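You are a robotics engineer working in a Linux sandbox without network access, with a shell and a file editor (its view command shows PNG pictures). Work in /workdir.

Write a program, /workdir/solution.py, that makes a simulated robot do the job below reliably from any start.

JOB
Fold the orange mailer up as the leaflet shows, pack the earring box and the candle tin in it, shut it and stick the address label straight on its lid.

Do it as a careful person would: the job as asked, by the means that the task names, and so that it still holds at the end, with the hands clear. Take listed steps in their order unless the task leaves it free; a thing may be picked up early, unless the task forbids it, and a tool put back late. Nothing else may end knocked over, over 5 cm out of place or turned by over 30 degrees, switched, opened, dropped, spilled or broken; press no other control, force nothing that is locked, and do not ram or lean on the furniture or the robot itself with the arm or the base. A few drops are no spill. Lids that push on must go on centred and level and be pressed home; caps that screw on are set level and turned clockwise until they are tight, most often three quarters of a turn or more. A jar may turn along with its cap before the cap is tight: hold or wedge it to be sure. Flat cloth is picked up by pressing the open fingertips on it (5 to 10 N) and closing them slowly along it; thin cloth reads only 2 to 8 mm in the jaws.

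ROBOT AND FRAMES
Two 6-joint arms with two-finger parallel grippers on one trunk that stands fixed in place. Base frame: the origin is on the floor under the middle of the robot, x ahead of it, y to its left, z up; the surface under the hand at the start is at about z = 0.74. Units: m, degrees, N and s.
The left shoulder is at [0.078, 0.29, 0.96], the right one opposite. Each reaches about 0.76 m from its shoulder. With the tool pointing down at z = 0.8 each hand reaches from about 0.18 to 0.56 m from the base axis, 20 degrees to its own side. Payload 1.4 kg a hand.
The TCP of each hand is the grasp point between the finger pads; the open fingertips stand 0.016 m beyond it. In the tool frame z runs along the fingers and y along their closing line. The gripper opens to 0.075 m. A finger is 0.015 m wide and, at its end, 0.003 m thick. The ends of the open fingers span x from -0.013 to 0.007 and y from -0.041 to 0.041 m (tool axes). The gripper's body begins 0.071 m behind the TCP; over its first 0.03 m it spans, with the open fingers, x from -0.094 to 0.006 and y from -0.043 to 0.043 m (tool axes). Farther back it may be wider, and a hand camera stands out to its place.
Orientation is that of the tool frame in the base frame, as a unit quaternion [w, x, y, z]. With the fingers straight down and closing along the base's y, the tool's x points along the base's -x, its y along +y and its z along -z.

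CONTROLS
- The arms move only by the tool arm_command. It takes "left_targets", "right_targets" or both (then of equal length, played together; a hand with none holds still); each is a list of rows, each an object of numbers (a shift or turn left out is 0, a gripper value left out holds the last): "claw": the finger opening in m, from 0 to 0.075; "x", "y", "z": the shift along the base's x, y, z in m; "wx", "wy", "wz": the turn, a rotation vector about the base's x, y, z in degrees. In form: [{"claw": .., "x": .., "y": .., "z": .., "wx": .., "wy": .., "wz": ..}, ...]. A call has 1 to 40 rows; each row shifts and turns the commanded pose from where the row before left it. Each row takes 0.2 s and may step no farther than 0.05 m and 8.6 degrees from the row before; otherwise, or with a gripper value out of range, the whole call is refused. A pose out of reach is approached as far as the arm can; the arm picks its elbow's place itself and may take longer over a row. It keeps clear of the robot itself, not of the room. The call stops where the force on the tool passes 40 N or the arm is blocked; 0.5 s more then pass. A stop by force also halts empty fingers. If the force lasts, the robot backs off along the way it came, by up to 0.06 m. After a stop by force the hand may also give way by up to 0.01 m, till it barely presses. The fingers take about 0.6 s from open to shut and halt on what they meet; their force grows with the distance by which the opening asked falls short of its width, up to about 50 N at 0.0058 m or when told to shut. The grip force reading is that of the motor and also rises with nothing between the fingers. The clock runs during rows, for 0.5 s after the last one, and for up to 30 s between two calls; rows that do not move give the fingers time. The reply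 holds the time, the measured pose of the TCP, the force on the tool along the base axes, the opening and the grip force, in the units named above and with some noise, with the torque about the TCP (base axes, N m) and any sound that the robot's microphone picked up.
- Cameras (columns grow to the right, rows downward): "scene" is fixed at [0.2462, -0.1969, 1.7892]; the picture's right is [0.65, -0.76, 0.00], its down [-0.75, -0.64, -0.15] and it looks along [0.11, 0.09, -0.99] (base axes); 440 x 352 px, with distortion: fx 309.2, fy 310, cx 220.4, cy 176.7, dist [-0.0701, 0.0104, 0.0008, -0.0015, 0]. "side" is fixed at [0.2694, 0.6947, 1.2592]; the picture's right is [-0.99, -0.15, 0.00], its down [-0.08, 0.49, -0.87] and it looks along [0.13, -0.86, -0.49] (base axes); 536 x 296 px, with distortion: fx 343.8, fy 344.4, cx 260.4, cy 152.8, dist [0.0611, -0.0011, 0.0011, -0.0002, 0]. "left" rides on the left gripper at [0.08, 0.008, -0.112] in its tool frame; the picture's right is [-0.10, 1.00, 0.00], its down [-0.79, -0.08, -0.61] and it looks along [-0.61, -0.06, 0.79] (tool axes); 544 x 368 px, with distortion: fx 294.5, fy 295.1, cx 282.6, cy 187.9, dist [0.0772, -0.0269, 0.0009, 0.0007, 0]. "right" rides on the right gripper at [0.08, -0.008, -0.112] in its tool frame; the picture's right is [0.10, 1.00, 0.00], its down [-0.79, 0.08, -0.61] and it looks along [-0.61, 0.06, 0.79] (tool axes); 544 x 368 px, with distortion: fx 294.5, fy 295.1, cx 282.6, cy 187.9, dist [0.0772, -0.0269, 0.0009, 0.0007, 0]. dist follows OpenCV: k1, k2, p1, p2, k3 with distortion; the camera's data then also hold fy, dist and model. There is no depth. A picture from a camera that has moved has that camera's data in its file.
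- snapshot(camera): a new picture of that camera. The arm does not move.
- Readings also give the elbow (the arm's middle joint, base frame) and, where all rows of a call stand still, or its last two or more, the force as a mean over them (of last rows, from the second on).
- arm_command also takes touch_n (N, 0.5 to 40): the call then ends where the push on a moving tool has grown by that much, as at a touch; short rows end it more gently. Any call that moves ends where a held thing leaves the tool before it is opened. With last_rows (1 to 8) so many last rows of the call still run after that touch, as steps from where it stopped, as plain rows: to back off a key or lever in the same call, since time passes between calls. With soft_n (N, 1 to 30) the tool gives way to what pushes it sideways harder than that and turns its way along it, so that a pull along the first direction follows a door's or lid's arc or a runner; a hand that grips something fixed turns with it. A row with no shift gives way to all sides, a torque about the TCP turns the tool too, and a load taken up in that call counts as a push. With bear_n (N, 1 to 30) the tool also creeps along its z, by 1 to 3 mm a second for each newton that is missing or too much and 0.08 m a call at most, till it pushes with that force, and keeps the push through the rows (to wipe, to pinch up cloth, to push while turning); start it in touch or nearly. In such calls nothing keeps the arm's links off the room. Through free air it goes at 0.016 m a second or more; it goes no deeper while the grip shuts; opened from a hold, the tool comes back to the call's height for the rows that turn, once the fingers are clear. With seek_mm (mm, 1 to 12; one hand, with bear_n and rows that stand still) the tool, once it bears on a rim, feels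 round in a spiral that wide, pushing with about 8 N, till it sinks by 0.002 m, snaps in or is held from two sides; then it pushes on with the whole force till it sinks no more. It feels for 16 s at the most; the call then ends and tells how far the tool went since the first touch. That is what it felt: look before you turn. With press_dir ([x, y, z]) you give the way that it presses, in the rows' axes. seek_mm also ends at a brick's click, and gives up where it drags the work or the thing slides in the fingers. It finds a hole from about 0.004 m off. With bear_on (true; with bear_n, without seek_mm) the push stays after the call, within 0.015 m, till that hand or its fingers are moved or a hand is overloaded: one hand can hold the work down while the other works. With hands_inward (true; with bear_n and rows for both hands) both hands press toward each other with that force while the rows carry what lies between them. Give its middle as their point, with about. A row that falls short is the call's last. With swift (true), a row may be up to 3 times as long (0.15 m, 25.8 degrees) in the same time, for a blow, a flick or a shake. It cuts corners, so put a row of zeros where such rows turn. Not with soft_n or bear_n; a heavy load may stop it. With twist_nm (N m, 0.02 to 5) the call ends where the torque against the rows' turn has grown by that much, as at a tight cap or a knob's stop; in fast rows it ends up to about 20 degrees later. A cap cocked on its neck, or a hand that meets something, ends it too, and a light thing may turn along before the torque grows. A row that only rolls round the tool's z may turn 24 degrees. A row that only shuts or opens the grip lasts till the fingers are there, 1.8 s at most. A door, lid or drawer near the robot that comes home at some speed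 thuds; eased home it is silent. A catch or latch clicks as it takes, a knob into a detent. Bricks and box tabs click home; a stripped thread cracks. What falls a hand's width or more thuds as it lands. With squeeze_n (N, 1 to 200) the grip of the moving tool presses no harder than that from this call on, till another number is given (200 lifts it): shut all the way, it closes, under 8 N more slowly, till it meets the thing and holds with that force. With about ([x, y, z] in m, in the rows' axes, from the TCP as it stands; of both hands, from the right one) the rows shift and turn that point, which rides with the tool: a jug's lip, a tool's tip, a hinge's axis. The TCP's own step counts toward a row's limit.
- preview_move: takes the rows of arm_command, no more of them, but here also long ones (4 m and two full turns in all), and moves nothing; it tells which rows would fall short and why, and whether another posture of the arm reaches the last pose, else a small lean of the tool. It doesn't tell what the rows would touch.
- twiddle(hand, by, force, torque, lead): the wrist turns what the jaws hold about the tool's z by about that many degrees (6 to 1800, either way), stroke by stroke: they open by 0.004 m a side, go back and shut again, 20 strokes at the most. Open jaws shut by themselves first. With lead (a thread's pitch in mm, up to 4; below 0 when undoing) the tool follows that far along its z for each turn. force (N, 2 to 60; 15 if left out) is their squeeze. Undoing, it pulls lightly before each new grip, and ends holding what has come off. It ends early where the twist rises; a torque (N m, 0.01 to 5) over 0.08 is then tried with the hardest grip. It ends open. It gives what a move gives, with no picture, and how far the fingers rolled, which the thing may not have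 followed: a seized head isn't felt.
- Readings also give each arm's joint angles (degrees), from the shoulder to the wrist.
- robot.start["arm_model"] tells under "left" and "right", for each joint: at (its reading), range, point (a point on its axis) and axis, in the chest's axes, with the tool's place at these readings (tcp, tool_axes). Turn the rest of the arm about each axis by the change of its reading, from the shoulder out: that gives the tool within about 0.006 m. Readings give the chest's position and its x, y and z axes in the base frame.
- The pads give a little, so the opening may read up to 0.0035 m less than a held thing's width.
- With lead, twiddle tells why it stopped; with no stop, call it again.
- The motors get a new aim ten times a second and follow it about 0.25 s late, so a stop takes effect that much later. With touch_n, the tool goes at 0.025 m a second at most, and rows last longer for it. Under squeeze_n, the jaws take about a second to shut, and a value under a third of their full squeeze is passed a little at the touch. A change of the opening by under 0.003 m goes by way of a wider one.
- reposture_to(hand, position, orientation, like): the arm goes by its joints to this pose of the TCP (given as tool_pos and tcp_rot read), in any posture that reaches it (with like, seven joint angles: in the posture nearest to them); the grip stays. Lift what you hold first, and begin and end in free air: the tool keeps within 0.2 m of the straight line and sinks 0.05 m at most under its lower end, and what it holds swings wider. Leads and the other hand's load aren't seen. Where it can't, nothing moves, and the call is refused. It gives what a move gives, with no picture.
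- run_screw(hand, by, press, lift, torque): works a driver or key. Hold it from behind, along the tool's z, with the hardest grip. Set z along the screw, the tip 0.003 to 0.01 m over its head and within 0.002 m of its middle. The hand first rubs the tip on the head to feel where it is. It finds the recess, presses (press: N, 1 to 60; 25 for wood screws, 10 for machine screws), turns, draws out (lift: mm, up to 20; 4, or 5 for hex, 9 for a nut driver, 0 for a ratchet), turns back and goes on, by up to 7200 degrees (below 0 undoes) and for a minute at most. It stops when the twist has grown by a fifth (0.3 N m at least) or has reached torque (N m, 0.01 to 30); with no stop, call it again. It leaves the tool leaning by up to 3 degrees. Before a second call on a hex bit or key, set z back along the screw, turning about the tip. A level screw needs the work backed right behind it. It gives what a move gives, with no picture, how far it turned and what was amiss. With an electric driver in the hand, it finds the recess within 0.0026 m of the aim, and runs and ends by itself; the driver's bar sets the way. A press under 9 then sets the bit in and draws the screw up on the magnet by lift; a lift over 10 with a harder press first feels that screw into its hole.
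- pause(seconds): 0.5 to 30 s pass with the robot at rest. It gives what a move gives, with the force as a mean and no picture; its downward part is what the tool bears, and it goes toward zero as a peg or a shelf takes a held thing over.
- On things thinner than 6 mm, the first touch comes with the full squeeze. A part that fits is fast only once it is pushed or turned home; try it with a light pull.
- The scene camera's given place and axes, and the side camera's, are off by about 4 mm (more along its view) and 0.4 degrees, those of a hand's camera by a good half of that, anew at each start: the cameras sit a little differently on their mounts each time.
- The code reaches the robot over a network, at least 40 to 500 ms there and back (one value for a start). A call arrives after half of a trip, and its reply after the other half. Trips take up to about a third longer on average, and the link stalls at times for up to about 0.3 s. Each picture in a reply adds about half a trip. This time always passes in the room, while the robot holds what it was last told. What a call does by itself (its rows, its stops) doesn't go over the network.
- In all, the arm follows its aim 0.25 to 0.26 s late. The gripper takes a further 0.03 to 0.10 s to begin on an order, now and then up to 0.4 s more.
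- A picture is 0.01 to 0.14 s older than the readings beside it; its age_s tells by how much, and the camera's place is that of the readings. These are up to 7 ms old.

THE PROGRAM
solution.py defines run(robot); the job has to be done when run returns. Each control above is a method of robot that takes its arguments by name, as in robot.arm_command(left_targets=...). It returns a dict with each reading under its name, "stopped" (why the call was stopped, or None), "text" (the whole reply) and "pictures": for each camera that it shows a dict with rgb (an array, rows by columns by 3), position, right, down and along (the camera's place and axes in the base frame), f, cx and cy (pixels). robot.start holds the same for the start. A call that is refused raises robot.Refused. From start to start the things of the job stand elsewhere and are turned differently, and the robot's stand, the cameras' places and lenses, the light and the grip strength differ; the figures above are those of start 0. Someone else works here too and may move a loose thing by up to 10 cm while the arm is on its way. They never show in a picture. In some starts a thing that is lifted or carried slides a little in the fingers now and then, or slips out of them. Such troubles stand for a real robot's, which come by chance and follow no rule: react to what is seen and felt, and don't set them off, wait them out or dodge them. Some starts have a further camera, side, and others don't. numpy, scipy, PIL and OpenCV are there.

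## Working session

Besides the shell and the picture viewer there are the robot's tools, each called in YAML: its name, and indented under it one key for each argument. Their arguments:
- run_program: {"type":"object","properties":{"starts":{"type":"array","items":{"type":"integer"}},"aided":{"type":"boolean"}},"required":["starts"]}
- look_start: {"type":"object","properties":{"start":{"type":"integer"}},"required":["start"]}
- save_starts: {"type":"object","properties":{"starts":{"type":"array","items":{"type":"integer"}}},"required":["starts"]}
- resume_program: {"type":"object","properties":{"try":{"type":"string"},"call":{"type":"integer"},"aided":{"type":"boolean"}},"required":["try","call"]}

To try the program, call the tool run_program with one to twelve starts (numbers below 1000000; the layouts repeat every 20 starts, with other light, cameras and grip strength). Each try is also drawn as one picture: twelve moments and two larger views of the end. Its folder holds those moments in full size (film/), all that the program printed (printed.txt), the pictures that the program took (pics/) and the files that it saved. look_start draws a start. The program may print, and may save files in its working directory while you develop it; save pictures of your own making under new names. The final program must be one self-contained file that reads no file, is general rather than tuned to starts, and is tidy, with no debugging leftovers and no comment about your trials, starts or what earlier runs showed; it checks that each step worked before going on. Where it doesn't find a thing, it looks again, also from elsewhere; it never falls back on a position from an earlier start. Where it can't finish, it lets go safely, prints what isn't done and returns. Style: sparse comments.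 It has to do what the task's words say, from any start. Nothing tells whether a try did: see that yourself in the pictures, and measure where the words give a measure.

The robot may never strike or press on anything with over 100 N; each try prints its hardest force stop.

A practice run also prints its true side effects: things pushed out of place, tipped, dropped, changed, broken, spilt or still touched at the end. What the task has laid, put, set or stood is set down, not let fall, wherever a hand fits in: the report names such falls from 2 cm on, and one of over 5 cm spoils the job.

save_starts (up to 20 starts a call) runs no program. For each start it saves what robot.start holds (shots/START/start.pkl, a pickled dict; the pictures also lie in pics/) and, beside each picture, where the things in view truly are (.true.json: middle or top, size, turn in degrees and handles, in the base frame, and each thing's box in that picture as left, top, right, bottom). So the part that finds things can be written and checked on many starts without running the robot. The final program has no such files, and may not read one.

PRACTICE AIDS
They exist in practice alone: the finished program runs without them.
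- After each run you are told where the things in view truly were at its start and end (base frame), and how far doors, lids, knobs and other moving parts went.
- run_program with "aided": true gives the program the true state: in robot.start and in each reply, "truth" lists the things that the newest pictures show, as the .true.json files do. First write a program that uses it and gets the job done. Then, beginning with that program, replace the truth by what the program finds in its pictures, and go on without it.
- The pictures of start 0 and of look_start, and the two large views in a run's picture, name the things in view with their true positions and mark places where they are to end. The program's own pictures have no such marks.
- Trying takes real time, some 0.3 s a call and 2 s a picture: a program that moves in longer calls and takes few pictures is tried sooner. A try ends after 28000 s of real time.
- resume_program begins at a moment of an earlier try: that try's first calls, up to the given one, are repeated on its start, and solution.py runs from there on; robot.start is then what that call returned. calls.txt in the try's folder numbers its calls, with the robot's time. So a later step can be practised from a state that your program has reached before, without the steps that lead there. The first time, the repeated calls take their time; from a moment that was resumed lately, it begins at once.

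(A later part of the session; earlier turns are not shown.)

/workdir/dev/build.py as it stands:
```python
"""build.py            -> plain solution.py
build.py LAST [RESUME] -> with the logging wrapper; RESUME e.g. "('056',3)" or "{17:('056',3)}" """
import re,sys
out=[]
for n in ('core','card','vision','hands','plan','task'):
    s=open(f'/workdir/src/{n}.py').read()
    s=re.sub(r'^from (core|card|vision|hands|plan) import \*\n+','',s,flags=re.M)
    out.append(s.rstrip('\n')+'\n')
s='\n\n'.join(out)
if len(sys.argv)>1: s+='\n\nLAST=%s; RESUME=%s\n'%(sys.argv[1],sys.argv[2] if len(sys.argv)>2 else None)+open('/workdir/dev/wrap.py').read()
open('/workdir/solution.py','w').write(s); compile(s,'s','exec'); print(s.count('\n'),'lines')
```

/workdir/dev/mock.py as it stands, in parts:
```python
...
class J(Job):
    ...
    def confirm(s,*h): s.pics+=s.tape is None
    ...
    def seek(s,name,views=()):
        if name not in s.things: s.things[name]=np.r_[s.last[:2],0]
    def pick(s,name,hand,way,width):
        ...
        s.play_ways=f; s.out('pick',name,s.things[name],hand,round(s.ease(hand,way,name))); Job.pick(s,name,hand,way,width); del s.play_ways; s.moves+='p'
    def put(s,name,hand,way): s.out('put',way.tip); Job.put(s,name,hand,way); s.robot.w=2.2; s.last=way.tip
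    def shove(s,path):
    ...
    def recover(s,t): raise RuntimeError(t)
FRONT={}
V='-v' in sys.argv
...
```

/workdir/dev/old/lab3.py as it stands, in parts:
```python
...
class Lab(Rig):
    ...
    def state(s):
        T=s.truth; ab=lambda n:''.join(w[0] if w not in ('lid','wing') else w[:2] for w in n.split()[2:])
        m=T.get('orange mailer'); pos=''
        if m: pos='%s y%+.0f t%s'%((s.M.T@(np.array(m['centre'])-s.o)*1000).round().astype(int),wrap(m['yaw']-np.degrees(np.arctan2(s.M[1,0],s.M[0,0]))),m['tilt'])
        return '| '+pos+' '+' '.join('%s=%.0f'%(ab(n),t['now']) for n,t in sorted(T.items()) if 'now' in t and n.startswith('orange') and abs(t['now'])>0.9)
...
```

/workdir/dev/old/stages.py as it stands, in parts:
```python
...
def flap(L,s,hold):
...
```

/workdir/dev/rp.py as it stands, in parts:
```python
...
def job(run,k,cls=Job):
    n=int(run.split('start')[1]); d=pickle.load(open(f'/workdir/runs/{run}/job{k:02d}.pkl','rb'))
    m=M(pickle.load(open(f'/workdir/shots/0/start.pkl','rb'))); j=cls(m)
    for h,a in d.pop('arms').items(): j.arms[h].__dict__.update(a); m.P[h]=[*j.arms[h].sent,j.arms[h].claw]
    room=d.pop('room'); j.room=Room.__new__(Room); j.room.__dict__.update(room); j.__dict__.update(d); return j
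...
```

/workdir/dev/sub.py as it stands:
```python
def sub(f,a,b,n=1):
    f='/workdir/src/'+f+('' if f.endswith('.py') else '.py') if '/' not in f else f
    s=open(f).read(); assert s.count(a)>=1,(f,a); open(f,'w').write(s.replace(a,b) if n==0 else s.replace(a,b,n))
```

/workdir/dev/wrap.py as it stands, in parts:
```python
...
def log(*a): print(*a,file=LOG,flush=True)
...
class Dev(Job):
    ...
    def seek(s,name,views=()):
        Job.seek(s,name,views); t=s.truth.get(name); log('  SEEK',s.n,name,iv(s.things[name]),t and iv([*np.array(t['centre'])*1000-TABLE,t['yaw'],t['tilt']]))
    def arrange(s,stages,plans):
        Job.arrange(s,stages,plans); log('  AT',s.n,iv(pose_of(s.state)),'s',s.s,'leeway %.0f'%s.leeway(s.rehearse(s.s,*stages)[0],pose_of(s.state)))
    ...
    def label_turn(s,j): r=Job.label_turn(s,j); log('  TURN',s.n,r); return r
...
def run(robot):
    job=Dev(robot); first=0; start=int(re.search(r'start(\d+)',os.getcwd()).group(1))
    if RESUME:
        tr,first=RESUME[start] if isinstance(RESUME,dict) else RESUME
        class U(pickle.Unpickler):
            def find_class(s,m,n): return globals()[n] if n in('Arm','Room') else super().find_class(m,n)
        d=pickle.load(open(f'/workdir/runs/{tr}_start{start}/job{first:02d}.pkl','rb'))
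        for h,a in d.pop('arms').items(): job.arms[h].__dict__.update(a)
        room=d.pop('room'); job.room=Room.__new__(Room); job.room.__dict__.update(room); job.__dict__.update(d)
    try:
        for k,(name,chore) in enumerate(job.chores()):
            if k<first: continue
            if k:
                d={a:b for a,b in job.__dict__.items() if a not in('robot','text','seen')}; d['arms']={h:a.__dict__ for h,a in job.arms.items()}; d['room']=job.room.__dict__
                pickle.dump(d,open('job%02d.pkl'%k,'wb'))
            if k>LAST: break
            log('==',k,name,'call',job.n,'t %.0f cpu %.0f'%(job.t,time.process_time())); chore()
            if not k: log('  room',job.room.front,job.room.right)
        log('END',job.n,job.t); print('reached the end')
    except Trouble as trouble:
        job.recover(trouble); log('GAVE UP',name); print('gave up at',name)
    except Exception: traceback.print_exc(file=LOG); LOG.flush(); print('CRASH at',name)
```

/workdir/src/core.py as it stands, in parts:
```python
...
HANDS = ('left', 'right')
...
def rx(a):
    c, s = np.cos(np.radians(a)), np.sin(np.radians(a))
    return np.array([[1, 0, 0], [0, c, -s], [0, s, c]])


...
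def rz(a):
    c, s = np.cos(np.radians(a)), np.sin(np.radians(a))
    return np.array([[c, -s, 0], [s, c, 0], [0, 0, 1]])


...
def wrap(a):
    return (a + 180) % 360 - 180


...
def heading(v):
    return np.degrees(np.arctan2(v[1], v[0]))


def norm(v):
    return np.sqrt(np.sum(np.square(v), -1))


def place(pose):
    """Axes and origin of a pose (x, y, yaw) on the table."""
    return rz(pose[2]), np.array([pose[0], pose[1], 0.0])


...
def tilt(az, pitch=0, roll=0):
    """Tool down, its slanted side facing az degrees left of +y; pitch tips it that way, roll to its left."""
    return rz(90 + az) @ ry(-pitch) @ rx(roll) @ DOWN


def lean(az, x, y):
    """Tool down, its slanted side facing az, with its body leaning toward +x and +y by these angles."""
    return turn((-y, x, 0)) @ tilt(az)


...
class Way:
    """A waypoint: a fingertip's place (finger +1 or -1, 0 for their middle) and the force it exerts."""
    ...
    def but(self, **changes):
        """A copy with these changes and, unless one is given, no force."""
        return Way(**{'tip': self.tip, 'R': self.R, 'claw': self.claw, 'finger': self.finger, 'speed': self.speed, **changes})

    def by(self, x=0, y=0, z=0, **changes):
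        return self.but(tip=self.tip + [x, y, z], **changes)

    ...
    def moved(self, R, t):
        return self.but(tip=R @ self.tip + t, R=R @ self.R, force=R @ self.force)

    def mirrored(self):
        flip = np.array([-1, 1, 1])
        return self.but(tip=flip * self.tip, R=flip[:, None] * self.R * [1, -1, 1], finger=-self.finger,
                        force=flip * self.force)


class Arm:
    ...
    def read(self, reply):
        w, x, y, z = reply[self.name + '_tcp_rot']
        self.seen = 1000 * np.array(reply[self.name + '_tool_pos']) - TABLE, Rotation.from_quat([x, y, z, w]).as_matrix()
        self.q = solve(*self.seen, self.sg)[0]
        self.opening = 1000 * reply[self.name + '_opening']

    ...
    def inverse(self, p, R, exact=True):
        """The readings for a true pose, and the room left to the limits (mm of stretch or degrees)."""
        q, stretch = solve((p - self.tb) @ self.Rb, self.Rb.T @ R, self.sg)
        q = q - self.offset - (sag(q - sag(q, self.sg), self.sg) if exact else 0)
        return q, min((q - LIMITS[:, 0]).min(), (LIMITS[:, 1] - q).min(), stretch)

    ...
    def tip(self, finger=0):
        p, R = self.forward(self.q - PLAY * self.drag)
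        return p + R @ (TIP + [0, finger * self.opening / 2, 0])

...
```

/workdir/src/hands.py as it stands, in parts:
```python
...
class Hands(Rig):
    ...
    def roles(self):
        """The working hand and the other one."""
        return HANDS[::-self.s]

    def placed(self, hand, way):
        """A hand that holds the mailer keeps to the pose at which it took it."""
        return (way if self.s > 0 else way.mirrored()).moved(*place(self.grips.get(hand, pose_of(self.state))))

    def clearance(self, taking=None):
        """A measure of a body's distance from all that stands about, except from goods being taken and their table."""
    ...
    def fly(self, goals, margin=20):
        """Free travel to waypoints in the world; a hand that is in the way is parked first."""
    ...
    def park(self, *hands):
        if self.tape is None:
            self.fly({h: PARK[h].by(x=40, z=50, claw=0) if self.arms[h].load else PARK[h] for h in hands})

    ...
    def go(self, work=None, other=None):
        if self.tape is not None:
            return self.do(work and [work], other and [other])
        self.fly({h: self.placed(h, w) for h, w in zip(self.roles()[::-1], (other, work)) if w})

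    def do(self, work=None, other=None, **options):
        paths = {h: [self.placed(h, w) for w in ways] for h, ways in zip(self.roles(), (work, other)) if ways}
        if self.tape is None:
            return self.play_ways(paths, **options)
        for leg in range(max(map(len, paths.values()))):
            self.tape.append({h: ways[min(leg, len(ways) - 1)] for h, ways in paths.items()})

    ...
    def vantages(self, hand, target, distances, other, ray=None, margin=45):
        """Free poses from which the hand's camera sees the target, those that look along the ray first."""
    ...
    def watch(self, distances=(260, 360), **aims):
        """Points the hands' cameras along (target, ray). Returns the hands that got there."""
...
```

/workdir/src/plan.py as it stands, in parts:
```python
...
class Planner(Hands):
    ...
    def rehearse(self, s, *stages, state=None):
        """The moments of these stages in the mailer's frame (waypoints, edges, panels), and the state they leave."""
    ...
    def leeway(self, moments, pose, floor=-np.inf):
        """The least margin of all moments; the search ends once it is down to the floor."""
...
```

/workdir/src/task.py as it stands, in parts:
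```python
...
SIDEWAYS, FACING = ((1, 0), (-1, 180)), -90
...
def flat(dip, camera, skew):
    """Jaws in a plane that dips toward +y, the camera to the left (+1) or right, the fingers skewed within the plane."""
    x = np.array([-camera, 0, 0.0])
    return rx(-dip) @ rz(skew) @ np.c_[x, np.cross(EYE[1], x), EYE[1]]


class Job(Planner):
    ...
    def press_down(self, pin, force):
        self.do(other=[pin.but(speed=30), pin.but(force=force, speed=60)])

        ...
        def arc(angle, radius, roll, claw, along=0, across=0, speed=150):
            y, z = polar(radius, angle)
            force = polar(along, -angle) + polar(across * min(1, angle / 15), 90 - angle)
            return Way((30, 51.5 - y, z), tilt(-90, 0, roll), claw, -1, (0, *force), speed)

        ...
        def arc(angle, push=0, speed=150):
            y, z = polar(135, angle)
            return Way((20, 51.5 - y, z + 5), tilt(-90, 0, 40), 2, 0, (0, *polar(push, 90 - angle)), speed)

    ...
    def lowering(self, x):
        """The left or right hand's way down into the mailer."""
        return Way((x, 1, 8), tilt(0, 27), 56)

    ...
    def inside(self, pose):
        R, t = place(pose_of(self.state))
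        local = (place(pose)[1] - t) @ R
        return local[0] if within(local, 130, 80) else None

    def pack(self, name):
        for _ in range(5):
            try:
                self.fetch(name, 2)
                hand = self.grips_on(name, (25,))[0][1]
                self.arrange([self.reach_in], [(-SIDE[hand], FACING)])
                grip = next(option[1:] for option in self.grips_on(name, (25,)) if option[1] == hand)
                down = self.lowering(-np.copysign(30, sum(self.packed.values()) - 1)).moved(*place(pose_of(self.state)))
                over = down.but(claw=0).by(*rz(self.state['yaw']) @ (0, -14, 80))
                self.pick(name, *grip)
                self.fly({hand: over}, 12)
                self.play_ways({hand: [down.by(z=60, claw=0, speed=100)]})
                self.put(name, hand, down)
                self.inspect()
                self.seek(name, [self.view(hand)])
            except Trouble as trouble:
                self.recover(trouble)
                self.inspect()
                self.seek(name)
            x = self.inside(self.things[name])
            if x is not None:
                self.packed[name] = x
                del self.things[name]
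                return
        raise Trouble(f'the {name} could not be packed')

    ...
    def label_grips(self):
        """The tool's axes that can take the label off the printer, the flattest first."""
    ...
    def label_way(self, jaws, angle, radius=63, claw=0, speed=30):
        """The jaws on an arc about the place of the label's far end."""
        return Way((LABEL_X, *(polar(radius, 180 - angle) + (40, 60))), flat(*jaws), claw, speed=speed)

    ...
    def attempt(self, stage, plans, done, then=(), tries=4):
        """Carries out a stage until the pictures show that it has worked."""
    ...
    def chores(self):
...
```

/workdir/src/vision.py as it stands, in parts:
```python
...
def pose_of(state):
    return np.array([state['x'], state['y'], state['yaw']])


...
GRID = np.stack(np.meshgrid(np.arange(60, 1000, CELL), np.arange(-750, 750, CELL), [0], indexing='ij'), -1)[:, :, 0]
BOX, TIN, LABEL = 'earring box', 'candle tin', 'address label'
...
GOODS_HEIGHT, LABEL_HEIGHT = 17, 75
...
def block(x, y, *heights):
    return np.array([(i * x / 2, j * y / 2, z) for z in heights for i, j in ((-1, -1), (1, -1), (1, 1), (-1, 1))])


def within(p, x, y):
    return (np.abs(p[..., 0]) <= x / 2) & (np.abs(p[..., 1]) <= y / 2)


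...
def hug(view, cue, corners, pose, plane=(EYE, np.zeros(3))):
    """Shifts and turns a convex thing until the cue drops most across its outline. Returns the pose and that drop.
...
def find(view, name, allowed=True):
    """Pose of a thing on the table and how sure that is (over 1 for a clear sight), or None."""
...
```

```bash
cd /workdir && cat > /tmp/k.py <<'E'
import sys,glob; sys.path[:0]=['/workdir/dev']
from rp import *
for f in sorted(glob.glob('/workdir/runs/08[36]_start*/job17.pkl'))[:8]:
    run=f.split('/')[3]; j=job(run,17); jaws=j.label_grips()[0]; here=pose_of(j.state)
    print(run,here.round(),jaws)
    for dip in (40,56,64):
        L=[j.leeway(j.rehearse(1,partial(j.lay_label,(dip,jaws[1],k)))[0],here) for k in range(-60,-9,10)]
        print('   ',dip,np.round(L).astype(int),end='')
    print()
    # vantages for the left hand
    j.s=1; arm=j.arms['right']; w=j.placed('right',j.label_way(jaws,jaws[0]).by(x=-22,z=25))
    for dx,dz in ((-22,25),(0,25),(30,25),(-22,5)):
        w=j.placed('right',j.label_way(jaws,jaws[0]).by(x=dx,z=dz))
        body=arm.body(arm.inverse(w.p,w.R)[0],0); axes=rz(j.state['yaw'])@rx(-jaws[0]); tg=w.tip+25*axes[:,1]
        o=[]
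        for dist,m in (((220,300),45),((220,300),30),((280,380),45),((280,380),30),((170,230),30)):
            v=list(islice(j.vantages('left',tg,dist,body,np.array((-0.1,-0.3,-1)),m),6))
            o.append('%d/%.2f'%(len(v),np.mean([-(x.R@j.arms['left'].lens[1]@[0,-.17,.985])@axes[:,2] for x,_ in v]) if v else 0))
        print('     ',dx,dz,o)
E
OMP_NUM_THREADS=1 python /tmp/k.py
```

```text
083_start109 [446.  62. -84.] (48, -1, 0)
    40 [-277 -199 -110  -13   28   30]    56 [-298 -234 -161  -86  -10    0]    64 [-315 -258 -195 -129  -61  -19]
      -22 25 ['0/0.00', '0/0.00', '0/0.00', '0/0.00', '0/0.00']
      0 25 ['0/0.00', '0/0.00', '0/0.00', '0/0.00', '0/0.00']
      30 25 ['0/0.00', '0/0.00', '0/0.00', '0/0.00', '0/0.00']
      -22 5 ['0/0.00', '0/0.00', '0/0.00', '0/0.00', '0/0.00']
083_start121 [437.  38. -81.] (48, -1, 0)
    40 [-197 -115  -23   24   30   30]    56 [-221 -155  -82   -8    2    3]    64 [-240 -182 -119  -54  -21  -20]
      -22 25 ['0/0.00', '0/0.00', '0/0.00', '0/0.00', '0/0.00']
      0 25 ['0/0.00', '0/0.00', '0/0.00', '0/0.00', '1/0.50']
      30 25 ['0/0.00', '0/0.00', '0/0.00', '1/0.41', '1/0.50']
      -22 5 ['0/0.00', '0/0.00', '0/0.00', '0/0.00', '0/0.00']
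083_start139 [434.  16. 270.] (48, -1, 0)
    40 [-215 -143  -59   12   30   30]    56 [-233 -172 -102  -28    6    7]    64 [-248 -194 -132  -66  -19  -14]
      -22 25 ['0/0.00', '0/0.00', '0/0.00', '0/0.00', '0/0.00']
      0 25 ['0/0.00', '0/0.00', '0/0.00', '0/0.00', '0/0.00']
      30 25 ['0/0.00', '0/0.00', '0/0.00', '0/0.00', '0/0.00']
      -22 5 ['0/0.00', '0/0.00', '0/0.00', '0/0.00', '0/0.00']
083_start30 [381.  17. 310.] (48, 1, -32)
    40 [-82 -29   5  23  22  23]    56 [-59 -21   6  18  30  30]    64 [-49 -36 -13  -3  22  20]
      -22 25 ['6/0.66', '6/0.69', '6/0.69', '6/0.72', '6/0.72']
      0 25 ['6/0.66', '6/0.66', '6/0.69', '6/0.67', '6/0.71']
      30 25 ['6/0.64', '6/0.61', '6/0.69', '6/0.68', '6/0.69']
      -22 5 ['6/0.65', '6/0.71', '6/0.69', '6/0.71', '6/0.72']
083_start58 [436.  40. -80.] (48, -1, 0)
    40 [-189 -108  -15   29   30   30]    56 [-214 -147  -75   -3    3    3]    64 [-233 -174 -111  -47  -20  -15]
      -22 25 ['0/0.00', '0/0.00', '0/0.00', '0/0.00', '0/0.00']
      0 25 ['0/0.00', '1/0.41', '0/0.00', '1/0.39', '0/0.00']
      30 25 ['0/0.00', '1/0.41', '0/0.00', '1/0.39', '0/0.00']
      -22 5 ['0/0.00', '0/0.00', '0/0.00', '1/0.39', '0/0.00']
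083_start84 [407.  17. -61.] (48, 1, -8)
    40 [-129  -87  -45  -15    5   20]    56 [-102  -67  -37  -14    4   18]    64 [-88 -58 -32 -12   5  15]
      -22 25 ['6/0.57', '6/0.64', '6/0.66', '6/0.65', '6/0.67']
      0 25 ['6/0.57', '6/0.65', '6/0.66', '6/0.65', '6/0.63']
      30 25 ['6/0.57', '6/0.61', '6/0.66', '6/0.65', '6/0.61']
      -22 5 ['6/0.59', '6/0.71', '6/0.67', '6/0.65', '6/0.70']
083_start85 [422.  14. -70.] (48, -1, -16)
    40 [-57  12  30  28  28  30]    56 [-90 -29   9   6  14  24]    64 [-114  -52  -13  -20   -8    5]
      -22 25 ['0/0.00', '0/0.00', '0/0.00', '0/0.00', '0/0.00']
      0 25 ['0/0.00', '0/0.00', '0/0.00', '0/0.00', '0/0.00']
      30 25 ['0/0.00', '0/0.00', '0/0.00', '0/0.00', '0/0.00']
      -22 5 ['0/0.00', '0/0.00', '0/0.00', '1/0.72', '0/0.00']
083_start94 [407.  15. -73.] (48, -1, 0)
    40 [-81 -18  14  22  24  26]    56 [-110  -42  -10  -11    1    8]    64 [-132  -71  -28  -36  -21  -15]
      -22 25 ['0/0.00', '5/0.52', '2/0.40', '6/0.51', '4/0.53']
      0 25 ['0/0.00', '5/0.52', '3/0.54', '6/0.49', '3/0.52']
      30 25 ['1/0.56', '5/0.46', '2/0.40', '6/0.49', '3/0.52']
      -22 5 ['2/0.54', '6/0.55', '2/0.60', '6/0.49', '4/0.55']
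```

```bash
cd /workdir && cat > /tmp/k.py <<'E'
import sys,glob; sys.path[:0]=['/workdir/dev']
from rp import *
for f in sorted(glob.glob('/workdir/runs/08[236]_start*/job17.pkl'))[3:]:
    run=f.split('/')[3]; j=job(run,17); jaws=j.label_grips()[0]; here=pose_of(j.state)
    j.s=1; arm=j.arms['right']; o=[]
    for a in (110,90,70,50,30):
        axes=rz(a+here[2]*0-90)@rx(-40)
        w=Way(place(here)[1]+(0,0,108)-25*axes[:,1],rz(a-90)@flat(40,jaws[1],0),0)
        q,room=arm.inverse(w.p,w.R); body=arm.body(q,0); tg=w.tip+25*axes[:,1]
        v=list(islice(j.vantages('left',tg,(220,300),body,np.array((0.0,-0.3,-1)),45),6))
        o.append('r%.0f c%.0f %d/%.2f'%(room,j.clearance()(body),len(v),np.mean([-(x.R@j.arms['left'].lens[1]@[0,-.17,.985])@axes[:,2] for x,_ in v]) if v else 0))
    print(run[4:],here.round(),jaws,o)
E
OMP_NUM_THREADS=1 python /tmp/k.py
```

```text
start58 [438.  40. -81.] (48, -1, 0) ['r-51 c69 6/0.94', 'r-17 c69 6/0.90', 'r9 c70 6/0.81', 'r30 c70 6/0.75', 'r49 c71 6/0.66']
start59 [397.  18. 290.] (48, -1, 0) ['r-58 c68 6/0.93', 'r-23 c68 6/0.90', 'r4 c69 6/0.81', 'r26 c69 6/0.75', 'r43 c69 6/0.65']
start60 [421. -18. -60.] (48, 1, -24) ['r21 c62 6/0.95', 'r42 c61 6/0.95', 'r53 c61 6/0.92', 'r42 c61 6/0.80', 'r24 c61 6/0.70']
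start61 [438.  19. -80.] (48, -1, 0) ['r-57 c68 6/0.94', 'r-23 c69 6/0.92', 'r5 c69 6/0.81', 'r26 c70 6/0.75', 'r45 c70 6/0.62']
start63 [408. -81. -63.] (48, 1, -24) ['r16 c68 6/0.95', 'r39 c68 6/0.92', 'r46 c68 6/0.89', 'r34 c69 6/0.79', 'r24 c69 6/0.69']
start66 [404.  18. -63.] (48, 1, -8) ['r31 c69 6/0.95', 'r43 c69 6/0.94', 'r54 c69 6/0.92', 'r40 c70 6/0.80', 'r21 c70 6/0.70']
start109 [446.  62. -84.] (48, -1, 0) ['r-52 c69 6/0.94', 'r-20 c70 6/0.90', 'r6 c71 6/0.81', 'r26 c71 6/0.74', 'r44 c71 6/0.67']
start121 [437.  38. -81.] (48, -1, 0) ['r-53 c69 6/0.94', 'r-19 c70 6/0.90', 'r8 c70 6/0.81', 'r28 c71 6/0.75', 'r47 c71 6/0.62']
start139 [434.  16. 270.] (48, -1, 0) ['r-61 c68 6/0.94', 'r-26 c69 6/0.92', 'r1 c70 6/0.81', 'r23 c70 6/0.75', 'r42 c70 6/0.63']
start30 [381.  17. 310.] (48, 1, -32) ['r37 c69 6/0.95', 'r45 c69 6/0.94', 'r49 c69 6/0.92', 'r36 c70 6/0.78', 'r20 c70 6/0.72']
start58 [436.  40. -80.] (48, -1, 0) ['r-51 c69 6/0.94', 'r-17 c69 6/0.90', 'r10 c70 6/0.81', 'r30 c70 6/0.75', 'r49 c70 6/0.66']
start84 [407.  17. -61.] (48, 1, -8) ['r29 c69 6/0.95', 'r43 c69 6/0.94', 'r55 c69 6/0.92', 'r36 c70 6/0.80', 'r17 c70 6/0.70']
start85 [422.  14. -70.] (48, -1, -16) ['r-57 c65 6/0.93', 'r-22 c65 6/0.92', 'r6 c65 6/0.81', 'r27 c65 6/0.74', 'r44 c64 6/0.61']
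start94 [407.  15. -73.] (48, -1, 0) ['r-56 c69 6/0.93', 'r-22 c69 6/0.92', 'r6 c70 6/0.81', 'r28 c70 6/0.75', 'r44 c70 6/0.65']
start96 [425.  39. 279.] (48, -1, -8) ['r-50 c69 6/0.94', 'r-16 c69 6/0.90', 'r10 c70 6/0.81', 'r31 c70 6/0.74', 'r50 c70 6/0.60']
start1014 [439.  39. -81.] (48, -1, 0) ['r-54 c69 6/0.94', 'r-20 c69 6/0.90', 'r7 c70 6/0.81', 'r27 c70 6/0.75', 'r46 c70 6/0.66']
start1015 [398.  19. 290.] (48, -1, -8) ['r-56 c68 6/0.93', 'r-22 c68 6/0.91', 'r5 c69 6/0.82', 'r26 c69 6/0.76', 'r43 c69 6/0.76']
```

```bash
cd /workdir && python - <<'E'
import sys; sys.path[:0]=['dev']
from sub import sub
# label finding
sub('vision','''        pose, drop = hug(view, view.light / 0.5, block(56, 76, z), pose)
''','''        pose, drop = max((hug(view, view.light / 0.5, block(56, 76, z), pose + (0, 0, spin)) for spin in (0, -90, 90)
                          if abs(pose[2] + spin + 90) < 85), key=second)
''')
sub('vision','''        score = np.min([(mean(red, 0, 10) - mean(red, 17, 22)) / 0.16, (mean(view.light, 0, 10) - mean(view.light, 17, 21)) / 0.3,
                        (mean(view.light, 27, 33) - mean(view.light, 17, 21)) / 0.3], 0) * allowed
''','''        dark = mean(view.light, 17, 21)
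        score = np.min([(mean(red, 0, 10) - mean(red, 17, 22)) / 0.16, (mean(view.light, 0, 10) - dark) / 0.3,
                        (mean(view.light, 27, 33) - dark) / 0.3], 0) * allowed
''')
sub('task','''    def take_label(self, jaws):
        """Pinches the end that overhangs the printer's peel bar and draws the label off."""
        def there(*ways):
            return {'right': [way.moved(rz(pose[2]), middle) for way in ways]}

        self.watch((200, 270), right=(place(self.things[LABEL])[1] + (0, 0, LABEL_HEIGHT), (0.15, 0, -1)))
        self.seek(LABEL, [self.view('right')])
        pose, grip = self.things[LABEL], Way((0, -25, 1), flat(*jaws), 22, speed=40)
''','''    def sight_label(self):
        """Measures the label on the printer from close by, and seeks it anew if it is not where it was."""
        known = self.things[LABEL]
        self.watch((200, 270), right=(place(known)[1] + (0, 0, LABEL_HEIGHT), (0.15, 0, -1)))
        view = self.view('right')
        found = find(view, LABEL, norm(GRID[..., :2] - known[:2]) < 25)
        if found and norm(found[0] - known) < 16:
            self.things[LABEL] = found[0]
        else:
            self.seek(LABEL, [view])

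    def take_label(self, jaws, deeper):
        """Pinches the end that overhangs the printer's peel bar and draws the label off."""
        def there(*ways):
            return {'right': [way.moved(rz(pose[2]), middle) for way in ways]}

        self.sight_label()
        pose, grip = self.things[LABEL], Way((0, deeper - 25, 1 - deeper), flat(*jaws), 22, speed=40)
''')
sub('task','''        """How far the label has turned in the jaws, as the left hand sees it over the lid; None if it is not there."""
        self.go(self.label_way(jaws, jaws[0]).by(x=-22, z=25))
        axes = rz(self.state['yaw']) @ rx(-jaws[0])
        plane = axes, self.arms['right'].tip() + 25 * axes[:, 1]
        if not self.watch((220, 300), left=(plane[1], (-0.1, -0.3, -1))):
            return 0
        self.confirm('left')
        view = self.view('left')
        pose, drop = max((hug(view, -view.orange / 0.15, block(56, 76, 0), np.array([0, 0, spin]), plane)
                          for spin in range(-32, 33, 16)), key=second)
        return pose[2] + wrap(heading(axes[:, 0]) - self.state['yaw']) if drop > 0.25 else None
''','''        """Shows the label to the left hand over the lid. Returns how far it has turned in the jaws; None if it is not there."""
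        axes, middle = rz(-40) @ rx(-40) @ rz(-jaws[2]), place(pose_of(self.state))[1] + (0, 10, 108)
        self.fly({'right': Way(middle - 25 * axes[:, 1], rz(-40) @ flat(40, jaws[1], 0), 0)})
        if not self.watch((220, 300), left=(middle, (0, -0.3, -1))):
            return 0
        self.confirm('left')
        view, plane = self.view('left'), (axes, self.arms['right'].tip())
        pose, drop = max((hug(view, -view.orange / 0.15, block(56, 76, 0) + (0, 25, 0), np.array([0, 0, spin]), plane)
                          for spin in range(-48, 49, 12)), key=second)
        return pose[2] if drop > 0.25 else None

    def squared(self, jaws, spin):
        """The jaws' axes that lay a turned label straight, or as nearly so as the arm can."""
        for undone, dip in product(np.arange(abs(spin), 5, -2), (jaws[0], 40, 33)):
            square = dip, jaws[1], jaws[2] - np.copysign(undone, spin)
            if self.leeway(self.rehearse(1, partial(self.lay_label, square))[0], pose_of(self.state), 4) > 4:
                return square
        return jaws
''')
sub('task','''        self.arms['right'].load = None
        self.do([arc(dip - 2''','''        if self.tape is None:
            self.arms['right'].load = None
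        self.do([arc(dip - 2''')
sub('task','''        jaws, arm, taken, released = self.label_grips()[0], self.arms['right'], False, False
        for _ in range(7):
            try:
                if not taken:
                    self.arrange([partial(self.lay_label, jaws)], [(1, FACING)])
                    self.take_label(jaws)
''','''        arm, taken, released = self.arms['right'], False, False
        for deeper in (0, 1.5, 3, 0, 1.5, 3, 0, 1.5):
            try:
                if not taken:
                    jaws = self.label_grips()[0]
                    self.arrange([partial(self.lay_label, jaws)], [(1, FACING)])
                    self.take_label(jaws, deeper)
''')
sub('task','''                    square = (*jaws[:2], jaws[2] - spin * (abs(spin) > 6)) if spin else jaws
                    self.go(self.label_way(square, jaws[0]).by(z=30))
''','''                    square = self.squared(jaws, spin or 0)
                    self.go(self.label_way(square, square[0]).by(z=30))
''')
# goods
sub('task','''ASIDE = Way((215, -5, 52), tilt(0, 0, 40), 2, 1)
''','''ASIDE = Way((215, -5, 52), tilt(0, 0, 40), 2, 1)
SEAT = Way((78, -8, 60), lean(-52, -3, -22), 2)
''')
sub('task','''        top = Way((78, -8, 60), lean(-52, -3, -22), 2)
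        self.park(self.roles()[1])
        self.go(top.by(z=40))
        self.confirm()
        self.do([top.by(z=10, speed=80)], settle=True)
        self.text = ''
        self.do([top.but(speed=25), top.but(force=(0, 0, -22), speed=40)], hold=2)
        self.do([top.by(z=2, speed=80), top.by(6, -10, 40)])
''','''        self.park(self.roles()[1])
        self.go(SEAT.by(z=40))
        self.confirm()
        self.do([SEAT.by(z=10, speed=80)], settle=True)
        self.text = ''
        self.do([SEAT.but(speed=25), SEAT.but(force=(0, 0, -22), speed=40)], hold=2)
        self.do([SEAT.by(z=2, speed=80), SEAT.by(6, -10, 40)])
''')
sub('task','Way((x, 1, 8), tilt(0, 27), 56)','Way((x, 4, 8), tilt(0, 27), 56)')
sub('task','''    def inside(self, pose):
        R, t = place(pose_of(self.state))
        local = (place(pose)[1] - t) @ R
        return local[0] if within(local, 130, 80) else None
''','''    def stowed(self, name):
        """The place of one of the goods in the mailer's frame, and its half size along these axes."""
        (R, t), (axes, middle) = place(pose_of(self.state)), place(self.things[name])
        return (middle - t) @ R, (block(56, 40, 0) @ axes.T @ R).max(0) if name == BOX else np.array([23.5, 23.5, 0])

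    def slide(self, start, shift):
        """Drags one of the goods along the floor by its top, while the other hand holds the mailer down."""
        top, hold = Way((*start, GOODS_HEIGHT + 3), tilt(0, 27), 2, speed=30), SEAT.mirrored()
        end, pull = top.by(*shift), 2.5 * shift / norm(shift)
        self.go(top.by(y=-25, z=75), hold.by(z=40))
        self.confirm()
        self.do([top.by(z=10, speed=100)], [hold.by(z=10, speed=80)], settle=True)
        self.press_down(hold, (0, 0, -10))
        self.do([top, top.but(force=(0, 0, -5)), end.but(force=(*pull, -5)), end, end.by(y=-25, z=75, speed=120)])
        self.do(other=[hold.by(z=2, speed=80), hold.by(-6, -10, 40)])

    def centre(self, name):
        """Slides one of the goods to its place if it lies in the way of the other one, of a lid wing or of the tuck flap."""
        for _ in range(3):
            spot, half = self.stowed(name)
            s = -int(np.copysign(1, sum(self.packed.values()) or -spot[0]))
            target = np.array([s * min(29, 53 - half[0]), 2])
            if s * spot[0] + half[0] < 57 and spot[1] - half[1] > -39 and (self.packed or s * spot[0] > abs(target[0]) - 8):
                return
            stage = partial(self.slide, spot[:2] * (s, 1), (target - spot[:2]) * (s, 1))
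            self.attempt(stage, [(s, FACING)], lambda: True)
            self.seek(name, [self.view(hand) for hand in HANDS])
''')
sub('task','''            x = self.inside(self.things[name])
            if x is not None:
                self.packed[name] = x
''','''            if within(self.stowed(name)[0], 130, 80):
                self.centre(name)
                self.packed[name] = self.stowed(name)[0][0]
''')
E
grep -n "def take_label\|def label_turn" dev/wrap.py dev/mock.py
```

```text
dev/wrap.py:61:    def label_turn(s,j): r=Job.label_turn(s,j); log('  TURN',s.n,r); return r
dev/wrap.py:63:    def take_label(s,j): log('  JAWS',s.n,j); Job.take_label(s,j)
dev/mock.py:37:    def label_turn(s,jaws): return 0
dev/mock.py:38:    def take_label(s,jaws): pass
```

```bash
cd /workdir && python - <<'E'
import sys; sys.path[:0]=['dev']
from sub import sub
sub('task','''    def stowed(self, name):
        """The place of one of the goods in the mailer's frame, and its half size along these axes."""
        (R, t), (axes, middle) = place(pose_of(self.state)), place(self.things[name])
        return (middle - t) @ R, (block(56, 40, 0) @ axes.T @ R).max(0) if name == BOX else np.array([23.5, 23.5, 0])
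''','''    def stowed(self, name, pose):
        """The place of one of the goods in the mailer's frame, and its half size along that frame's axes."""
        (R, t), (axes, middle) = place(pose_of(self.state)), place(pose)
        return ((middle - t) @ R)[:2], (block(56, 40, 0) @ axes.T @ R).max(0) if name == BOX else np.full(2, 23.5)
''')
sub('task','''        """Slides one of the goods to its place if it lies in the way of the other one, of a lid wing or of the tuck flap."""
        for _ in range(3):
            spot, half = self.stowed(name)
            s = -int(np.copysign(1, sum(self.packed.values()) or -spot[0]))
            target = np.array([s * min(29, 53 - half[0]), 2])
            if s * spot[0] + half[0] < 57 and spot[1] - half[1] > -39 and (self.packed or s * spot[0] > abs(target[0]) - 8):
                return
            stage = partial(self.slide, spot[:2] * (s, 1), (target - spot[:2]) * (s, 1))
            self.attempt(stage, [(s, FACING)], lambda: True)
            self.seek(name, [self.view(hand) for hand in HANDS])
''','''        """Slides packed goods out of the way of the lid's wings, the tuck flap and goods to come. Returns their side."""
        for last in (False, False, True):
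            spot, half = self.stowed(name, self.things.pop(name))
            s = 1 if (-sum(self.packed.values()) or spot[0]) > 0 else -1
            spot, target = spot * (s, 1), np.array([min(29, 53 - half[0]), 2])
            if last or spot[0] + half[0] < 57 and spot[1] - half[1] > -39 and (self.packed or spot[0] > target[0] - 8):
                return s
            self.attempt(partial(self.slide, spot, target - spot), [(s, FACING)], lambda: True)
            self.seek(name, [self.view(hand) for hand in HANDS])
''')
sub('task','''            if within(self.stowed(name)[0], 130, 80):
                self.centre(name)
                self.packed[name] = self.stowed(name)[0][0]
                del self.things[name]
''','''            if within(self.stowed(name, self.things[name])[0], 130, 80):
                self.packed[name] = self.centre(name)
''')
sub('task','''self.lowering(-np.copysign(30, sum(self.packed.values()) - 1))''','''self.lowering(-30 * sum(self.packed.values()) or 30)''')
import re
s=open('dev/wrap.py').read()
s=s.replace("def take_label(s,j): log('  JAWS',s.n,j); Job.take_label(s,j)","def take_label(s,j,d): log('  JAWS',s.n,j,d); Job.take_label(s,j,d)\n    def slide(s,a,b):\n        if s.tape is None: log('  SLIDE',s.n,s.s,a,b)\n        Job.slide(s,a,b)")
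open('dev/wrap.py','w').write(s)
s=open('dev/mock.py').read()
s=s.replace("def take_label(s,jaws): pass","def take_label(s,jaws,d): pass")
s=s.replace("""    def label_turn(s,jaws): return 0
""","""    def label_turn(s,jaws):
        import task; task.hug=lambda *a:(np.array([0,0,SPIN]),1); v=s.view; s.view=lambda *a:type('V',(),{'orange':1})
        w=s.watch; got=[]; s.watch=lambda *a,**k:got.append(w(*a,**k)) or got[-1]
        r=Job.label_turn(s,jaws); del s.view,s.watch; s.moves+=' V%d '%len(got[0]); return r
    def squared(s,jaws,spin):
        r=Job.squared(s,jaws,spin); s.moves+='%s>%s '%(jaws,(r[0],int(r[2]))); return r
""")
s=s.replace("s.things[name]=np.r_[s.last[:2],0]","s.things[name]=np.r_[s.last[:2]+OFF*s.fresh*np.array([-1,1 if name==TIN else -1]),s.state['yaw']+90]; s.fresh=0")
s=s.replace("s.last=way.tip","s.last=way.tip; s.fresh=1\n    def slide(s,a,b):\n        Job.slide(s,a,b)\n        if s.tape is None: s.moves+='D'; R,t=place(pose_of(s.state)); s.last=R@np.r_[(a+b)*(s.s,1),0]+t")
s=s.replace("FRONT={}","FRONT={}; import os; SPIN=float(os.environ.get('SPIN',0)); OFF=float(os.environ.get('OFF',0))")
open('dev/mock.py','w').write(s)
E
grep -n "packed" src/*.py; (SPIN=32 OFF=16 OMP_NUM_THREADS=1 python dev/mock.py 0 2 4 12 > /tmp/m1 2>&1 &  SPIN=-32 OFF=0 OMP_NUM_THREADS=1 python dev/mock.py 1 3 9 14 >/tmp/m2 2>&1; wait); cat /tmp/m1 /tmp/m2
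```

```text
src/hands.py:28:        self.grips, self.packed, self.locked, self.missed = {}, {}, set(), np.zeros(3)
src/plan.py:130:        z, slant = 32 if self.packed else 19, np.tan(np.radians(pitch))
src/task.py:247:        """Slides packed goods out of the way of the lid's wings, the tuck flap and goods to come. Returns their side."""
src/task.py:250:            s = 1 if (-sum(self.packed.values()) or spot[0]) > 0 else -1
src/task.py:252:            if last or spot[0] + half[0] < 57 and spot[1] - half[1] > -39 and (self.packed or spot[0] > target[0] - 8):
src/task.py:264:                down = self.lowering(-30 * sum(self.packed.values()) or 30).moved(*place(pose_of(self.state)))
src/task.py:277:                self.packed[name] = self.centre(name)
src/task.py:279:        raise Trouble(f'the {name} could not be packed')
0 front 207 pps30 30 30 s24 24 s30 25 30 30 27 ps8 D19 ps11 Ds30 30 s30 s19 19 23  V1 (48, 1, -24)>(48, -34)  | t 956 calls 398 pics 138 cpu 22 bad 0
2 front 264 ss25 28 28 s24 s25 sp30 26 30 30 26 ps7 D21 ps7 Ds30 30 s30 s18 18 29  V1 (48, -1, 0)>(48, -32)  | t 970 calls 404 pics 146 cpu 29 bad 0
4 front 327 ppss30 30 30 s24 24 28 26 30 30 30 ps8 D19 ps11 Ds30 30 s30 s19 19 30  V1 (48, 1, -8)>(33, -26)  | t 947 calls 396 pics 139 cpu 22 bad 0
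12 front 216 ps30 30 30 s24 24 28 26 30 30 p30 ps8 D19 ps11 Ds30 30 s30 s16 16 17  V1 (48, -1, -32)>(40, -46)  | t 942 calls 389 pics 134 cpu 23 bad 0
1 front 324 pss30 30 30 s23 s25 s13 s30 30 30 30 p30 ps29 s23 s30 s16 16 17  V1 (48, -1, -32)>(48, 0)  | t 916 calls 389 pics 134 cpu 23 bad 0
3 front 168 ps30 30 30 s24 24 26 26 30 30 30 p30 p21 29 25 s19 19 30  V1 (48, 1, -24)>(48, 8)  | t 800 calls 321 pics 105 cpu 16 bad 0
9 front 363 pps30 30 30 s25 25 s30 30 30 30 25 p25 p25 25 s30 17 17 27  V1 (48, -1, 0)>(48, 32)  | t 813 calls 336 pics 110 cpu 12 bad 0
14 front 258 s30 30 30 s24 23 s30 25 30 30 28 p28 p29 30 24 s18 18 29  V1 (48, -1, 0)>(48, 32)  | t 793 calls 318 pics 108 cpu 16 bad 0
```

```bash
cd /workdir && SPIN=0 OFF=16 OMP_NUM_THREADS=1 python dev/mock.py 0 -v | sed -n '/packing the earring/,/tuck flap/p'
```

```text
packing the earring box
    at [400.  60. -90.] s -1 27 #4.2/5 
    pick earring box [582. 438.  15.] left 30
    put [404.  30.   8.]
    shove [400.  60. -90.] -> [ 500.  100. -100.] of [ 500.  100. -100.]
    at [ 500.  100. -100.] s 1 8 #7.15/12 {'r': [29, 2, 20], 'l': [-78, -8, 60]}
packing the candle tin
    at [ 500.  100. -100.] s -1 19 #4.2/5 
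    pick candle tin [618. 258.  -4.] left 9
    put [509. 129.   8.]
    shove [ 500.  100. -100.] -> [ 540.  120. -100.] of [ 540.  120. -100.]
    at [ 540.  120. -100.] s -1 11 #11.10/12 {'l': [-29, -23, 95], 'r': [84, -18, 100]}
the tuck flap
```

```bash
cd /workdir && cat > /tmp/k.py <<'E'
import sys,glob; sys.path[:0]=['/workdir/dev']
from rp import *
j=job('086_start1012',11); j.things.pop(TIN)
def st(top,hold):
    j.go(top.by(y=-25,z=75),hold.by(z=40)); j.do([top.by(z=10)],[hold.by(z=10)]); j.press_down(hold,(0,0,-10)); j.do([top.but(force=(0,0,-5))])
res=[]
for az,lx,ly,roll in product((-52,-25,-80),(10,22,34),(-22,-35,-10),(0,12)):
    hold=Way((78,-8,60),lean(az,lx,ly),2).mirrored(); L=[]
    for s,pose,x in product((1,-1),((408,60,-92),(400,0,-90)),(10,48)):
        top=Way((x,-5,20),tilt(0,27,roll),2)
        L.append(j.leeway(j.rehearse(s,partial(st,top,hold))[0],np.array(pose,float)))
    res.append((np.mean(L),az,lx,ly,roll,np.round(L)))
for r in sorted(res,key=lambda r:-r[0])[:8]: print(r)
E
OMP_NUM_THREADS=1 python /tmp/k.py
```

```text
(np.float64(30.0), -52, 10, -35, 12, array([30, 30, 30, 30, 30, 30, 30, 30]))
(np.float64(30.0), -52, 22, -22, 0, array([30, 30, 30, 30, 30, 30, 30, 30]))
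(np.float64(30.0), -52, 22, -22, 12, array([30, 30, 30, 30, 30, 30, 30, 30]))
(np.float64(30.0), -52, 22, -35, 0, array([30, 30, 30, 30, 30, 30, 30, 30]))
(np.float64(30.0), -52, 22, -35, 12, array([30, 30, 30, 30, 30, 30, 30, 30]))
(np.float64(30.0), -52, 22, -10, 12, array([30, 30, 30, 30, 30, 30, 30, 30]))
(np.float64(30.0), -52, 34, -22, 0, array([30, 30, 30, 30, 30, 30, 30, 30]))
(np.float64(30.0), -52, 34, -22, 12, array([30, 30, 30, 30, 30, 30, 30, 30]))
```

```bash
cd /workdir && python - <<'E'
import sys; sys.path[:0]=['dev']
from sub import sub
sub('task','''        top, hold = Way((*start, GOODS_HEIGHT + 3), tilt(0, 27), 2, speed=30), SEAT.mirrored()
''','''        top, hold = Way((*start, GOODS_HEIGHT + 3), tilt(0, 27), 2, speed=30), Way((-78, -8, 60), lean(52, -22, -22), 2)
''')
sub('task','''SEAT = Way((78, -8, 60), lean(-52, -3, -22), 2)
''','')
sub('task','''        self.park(self.roles()[1])
        self.go(SEAT.by(z=40))
        self.confirm()
        self.do([SEAT.by(z=10, speed=80)], settle=True)
        self.text = ''
        self.do([SEAT.but(speed=25), SEAT.but(force=(0, 0, -22), speed=40)], hold=2)
        self.do([SEAT.by(z=2, speed=80), SEAT.by(6, -10, 40)])
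''','''        top = Way((78, -8, 60), lean(-52, -3, -22), 2)
        self.park(self.roles()[1])
        self.go(top.by(z=40))
        self.confirm()
        self.do([top.by(z=10, speed=80)], settle=True)
        self.text = ''
        self.do([top.but(speed=25), top.but(force=(0, 0, -22), speed=40)], hold=2)
        self.do([top.by(z=2, speed=80), top.by(6, -10, 40)])
''')
sys.path[:0]=['src']
from task import *
print(np.abs(Way((78,-8,60),lean(-52,22,-22),2).mirrored().R-lean(52,-22,-22)).max())
E
(SPIN=20 OFF=16 OMP_NUM_THREADS=1 python dev/mock.py 0 2 > /tmp/m1 2>&1 &  SPIN=0 OFF=16 OMP_NUM_THREADS=1 python dev/mock.py 12 14 >/tmp/m2 2>&1; wait); cat /tmp/m1 /tmp/m2
python dev/build.py 20 "('086',11)" && python - <<'E'
s=open('/workdir/solution.py').read()
s=s.replace("""    try:
        for k,(name,chore) in enumerate(job.chores()):""","""    job.packed={}; job.things[BOX]=np.array([400,9,0.]); job.packed[BOX]=job.centre(BOX)
    try:
        for k,(name,chore) in enumerate(job.chores()):""")
s=s.replace("Job.take_label(s,j,d)","Job.take_label(s,(j[0],j[1],j[2]-24),d)")
open('/workdir/solution.py','w').write(s); print(s.count('job.centre(BOX)'),s.count('j[2]-24'))
E
```

```text
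1.1102230246251565e-16
0 front 207 pps30 30 30 s24 24 s30 25 30 30 27 p30 D27 p30 D22 30 17 s19 19 29  V1 (48, 1, -24)>(48, -38)  | t 871 calls 357 pics 122 cpu 17 bad 0
2 front 264 ss25 28 28 s24 s25 sp30 26 30 30 26 p30 D26 p30 D16 30 s30 s18 18 29  V1 (48, -1, 0)>(48, -20)  | t 906 calls 373 pics 134 cpu 23 bad 0
12 front 216 ps30 30 30 s24 24 28 26 30 30 p30 p30 D30 p30 D21 29 25 s16 16 17  V1 (48, -1, -32)>(48, -32)  | t 858 calls 351 pics 118 cpu 18 bad 0
14 front 258 s30 30 30 s24 23 s30 25 30 30 28 p30 D28 p30 D29 30 24 s18 18 29  V1 (48, -1, 0)>(48, 0)  | t 836 calls 337 pics 120 cpu 18 bad 0
2488 lines
1 1
```

resume_program:
  try: "086_start1012"
  call: 362
  aided: true

```text
start 1012: the program ran to its end; ended at 1490 s after 338 calls; force stops 0; side effects: none; picture: runs/087_start1012/film.png
truly, at the start (base frame, m): orange mailer middle [0.407, -0.006, 0.741], turned -42.0 degrees; earring box middle [0.275, 0.22, 0.748], turned 23.0 degrees; orange mailer inside top [0.41, -0.003, 0.743], turned -42.0 degrees; candle tin middle [0.358, 0.33, 0.748], turned 79.0 degrees; address label middle [0.485, -0.417, 0.815], turned -69.0 degrees; orange mailer front wall middle [0.353, -0.066, 0.741], turned to 0.0 degrees (shut 90.0, open 0.0); orange mailer left back ear middle [0.384, 0.121, 0.741], turned to 0.0 degrees (shut 90.0, open 0.0); orange mailer left lid wing middle [0.445, 0.175, 0.741], turned to 0.0 degrees (shut 90.0, open 0.0); orange mailer left inner wall middle [0.276, 0.112, 0.741], turned to -0.0 degrees (shut 90.0, open 0.0); orange mailer left wall top middle [0.299, 0.091, 0.741], turned to -0.0 degrees (shut 90.0, open 0.0); orange mailer left front ear middle [0.278, 0.003, 0.741], turned to -0.0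 degrees (shut 90.0, open 0.0); orange mailer right front ear middle [0.43, -0.133, 0.741], turned to -0.0 degrees (shut 90.0, open 0.0); orange mailer left outer wall middle [0.323, 0.069, 0.741], turned to -0.0 degrees (shut 90.0, open 0.0); orange mailer right outer wall middle [0.491, -0.081, 0.741], turned to -0.0 degrees (shut 90.0, open 0.0); orange mailer back wall middle [0.461, 0.054, 0.741], turned to -0.0 degrees (shut 90.0, open 0.0); orange mailer lid middle [0.514, 0.112, 0.741], turned to -0.0 degrees (shut 90.0, open 0.0)
truly, at the end (base frame, m): orange mailer middle [0.425, -0.023, 0.741], turned -61.0 degrees; earring box middle [0.436, -0.059, 0.751], turned -150.0 degrees; orange mailer inside top [0.429, -0.021, 0.743], turned -61.0 degrees; candle tin middle [0.407, -0.002, 0.751], turned 84.0 degrees; address label middle [0.485, -0.417, 0.815], turned -69.0 degrees; orange mailer left wall top middle [0.386, 0.047, 0.799], turned to 90.5 degrees (shut 90.0, open 0.0); orange mailer left lid wing middle [0.391, 0.04, 0.776], turned to 93.5 degrees (shut 90.0, open 0.0); orange mailer left front ear middle [0.36, 0.033, 0.77], turned to 89.4 degrees (shut 90.0, open 0.0); orange mailer right wall top middle [0.464, -0.092, 0.8], turned to 90.3 degrees (shut 90.0, open 0.0); orange mailer left inner wall middle [0.388, 0.044, 0.771], turned to 88.8 degrees (shut 90.0, open 0.0); orange mailer left outer wall middle [0.384, 0.05, 0.771], turned to 89.5 degrees (shut 90.0, open 0.0); orange mailer right front ear middle [0.439, -0.107, 0.77], turned to 89.4 degrees (shut 90.0, open 0.0); orange mailer left back ear middle [0.411, 0.061, 0.769], turned to 89.5 degrees (shut 90.0, open 0.0); orange mailer lid middle [0.425, -0.022, 0.797], turned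 to 91.3 degrees (shut 90.0, open 0.0); orange mailer right lid wing middle [0.459, -0.081, 0.777], turned to 103.2 degrees (shut 90.0, open 0.0); orange mailer front wall middle [0.38, -0.048, 0.77], turned to 88.9 degrees (shut 90.0, open 0.0)
truly, parts that move: orange mailer front wall turns from 90 (shut) to 0 (open) degrees: 0 at the start, 0 to 105.6 on the way, 88.9 at the end; orange mailer left back ear turns from 90 (shut) to 0 (open) degrees: 0 at the start, -0.9 to 155.5 on the way, 89.5 at the end; orange mailer left lid wing turns from 90 (shut) to 0 (open) degrees: 0 at the start, 0 to 156.9 on the way, 93.5 at the end; orange mailer left inner wall turns from 90 (shut) to 0 (open) degrees: -0 at the start, -0 to 109.5 on the way, 88.8 at the end; orange mailer left wall top turns from 90 (shut) to 0 (open) degrees: -0 at the start, -0 to 93.3 on the way, 90.5 at the end; orange mailer left front ear turns from 90 (shut) to 0 (open) degrees: -0 at the start, -0 to 162.2 on the way, 89.4 at the end; orange mailer right front ear turns from 90 (shut) to 0 (open) degrees: -0 at the start, -0 to 161.9 on the way, 89.4 at the end; orange mailer left outer wall turns from 90 (shut) to 0 (open) degrees: -0 at the start, -0.2 to 90.5 on the way, 89.5 at the end
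the label is not in front of the fingers
the label is not in front of the fingers
the label is not in front of the fingers
the label is not in front of the fingers
the label is not in front of the fingers
the label is not in front of the fingers
the label is not in front of the fingers
the label is not in front of the fingers
the label could not be stuck on
gave up at the address label
```

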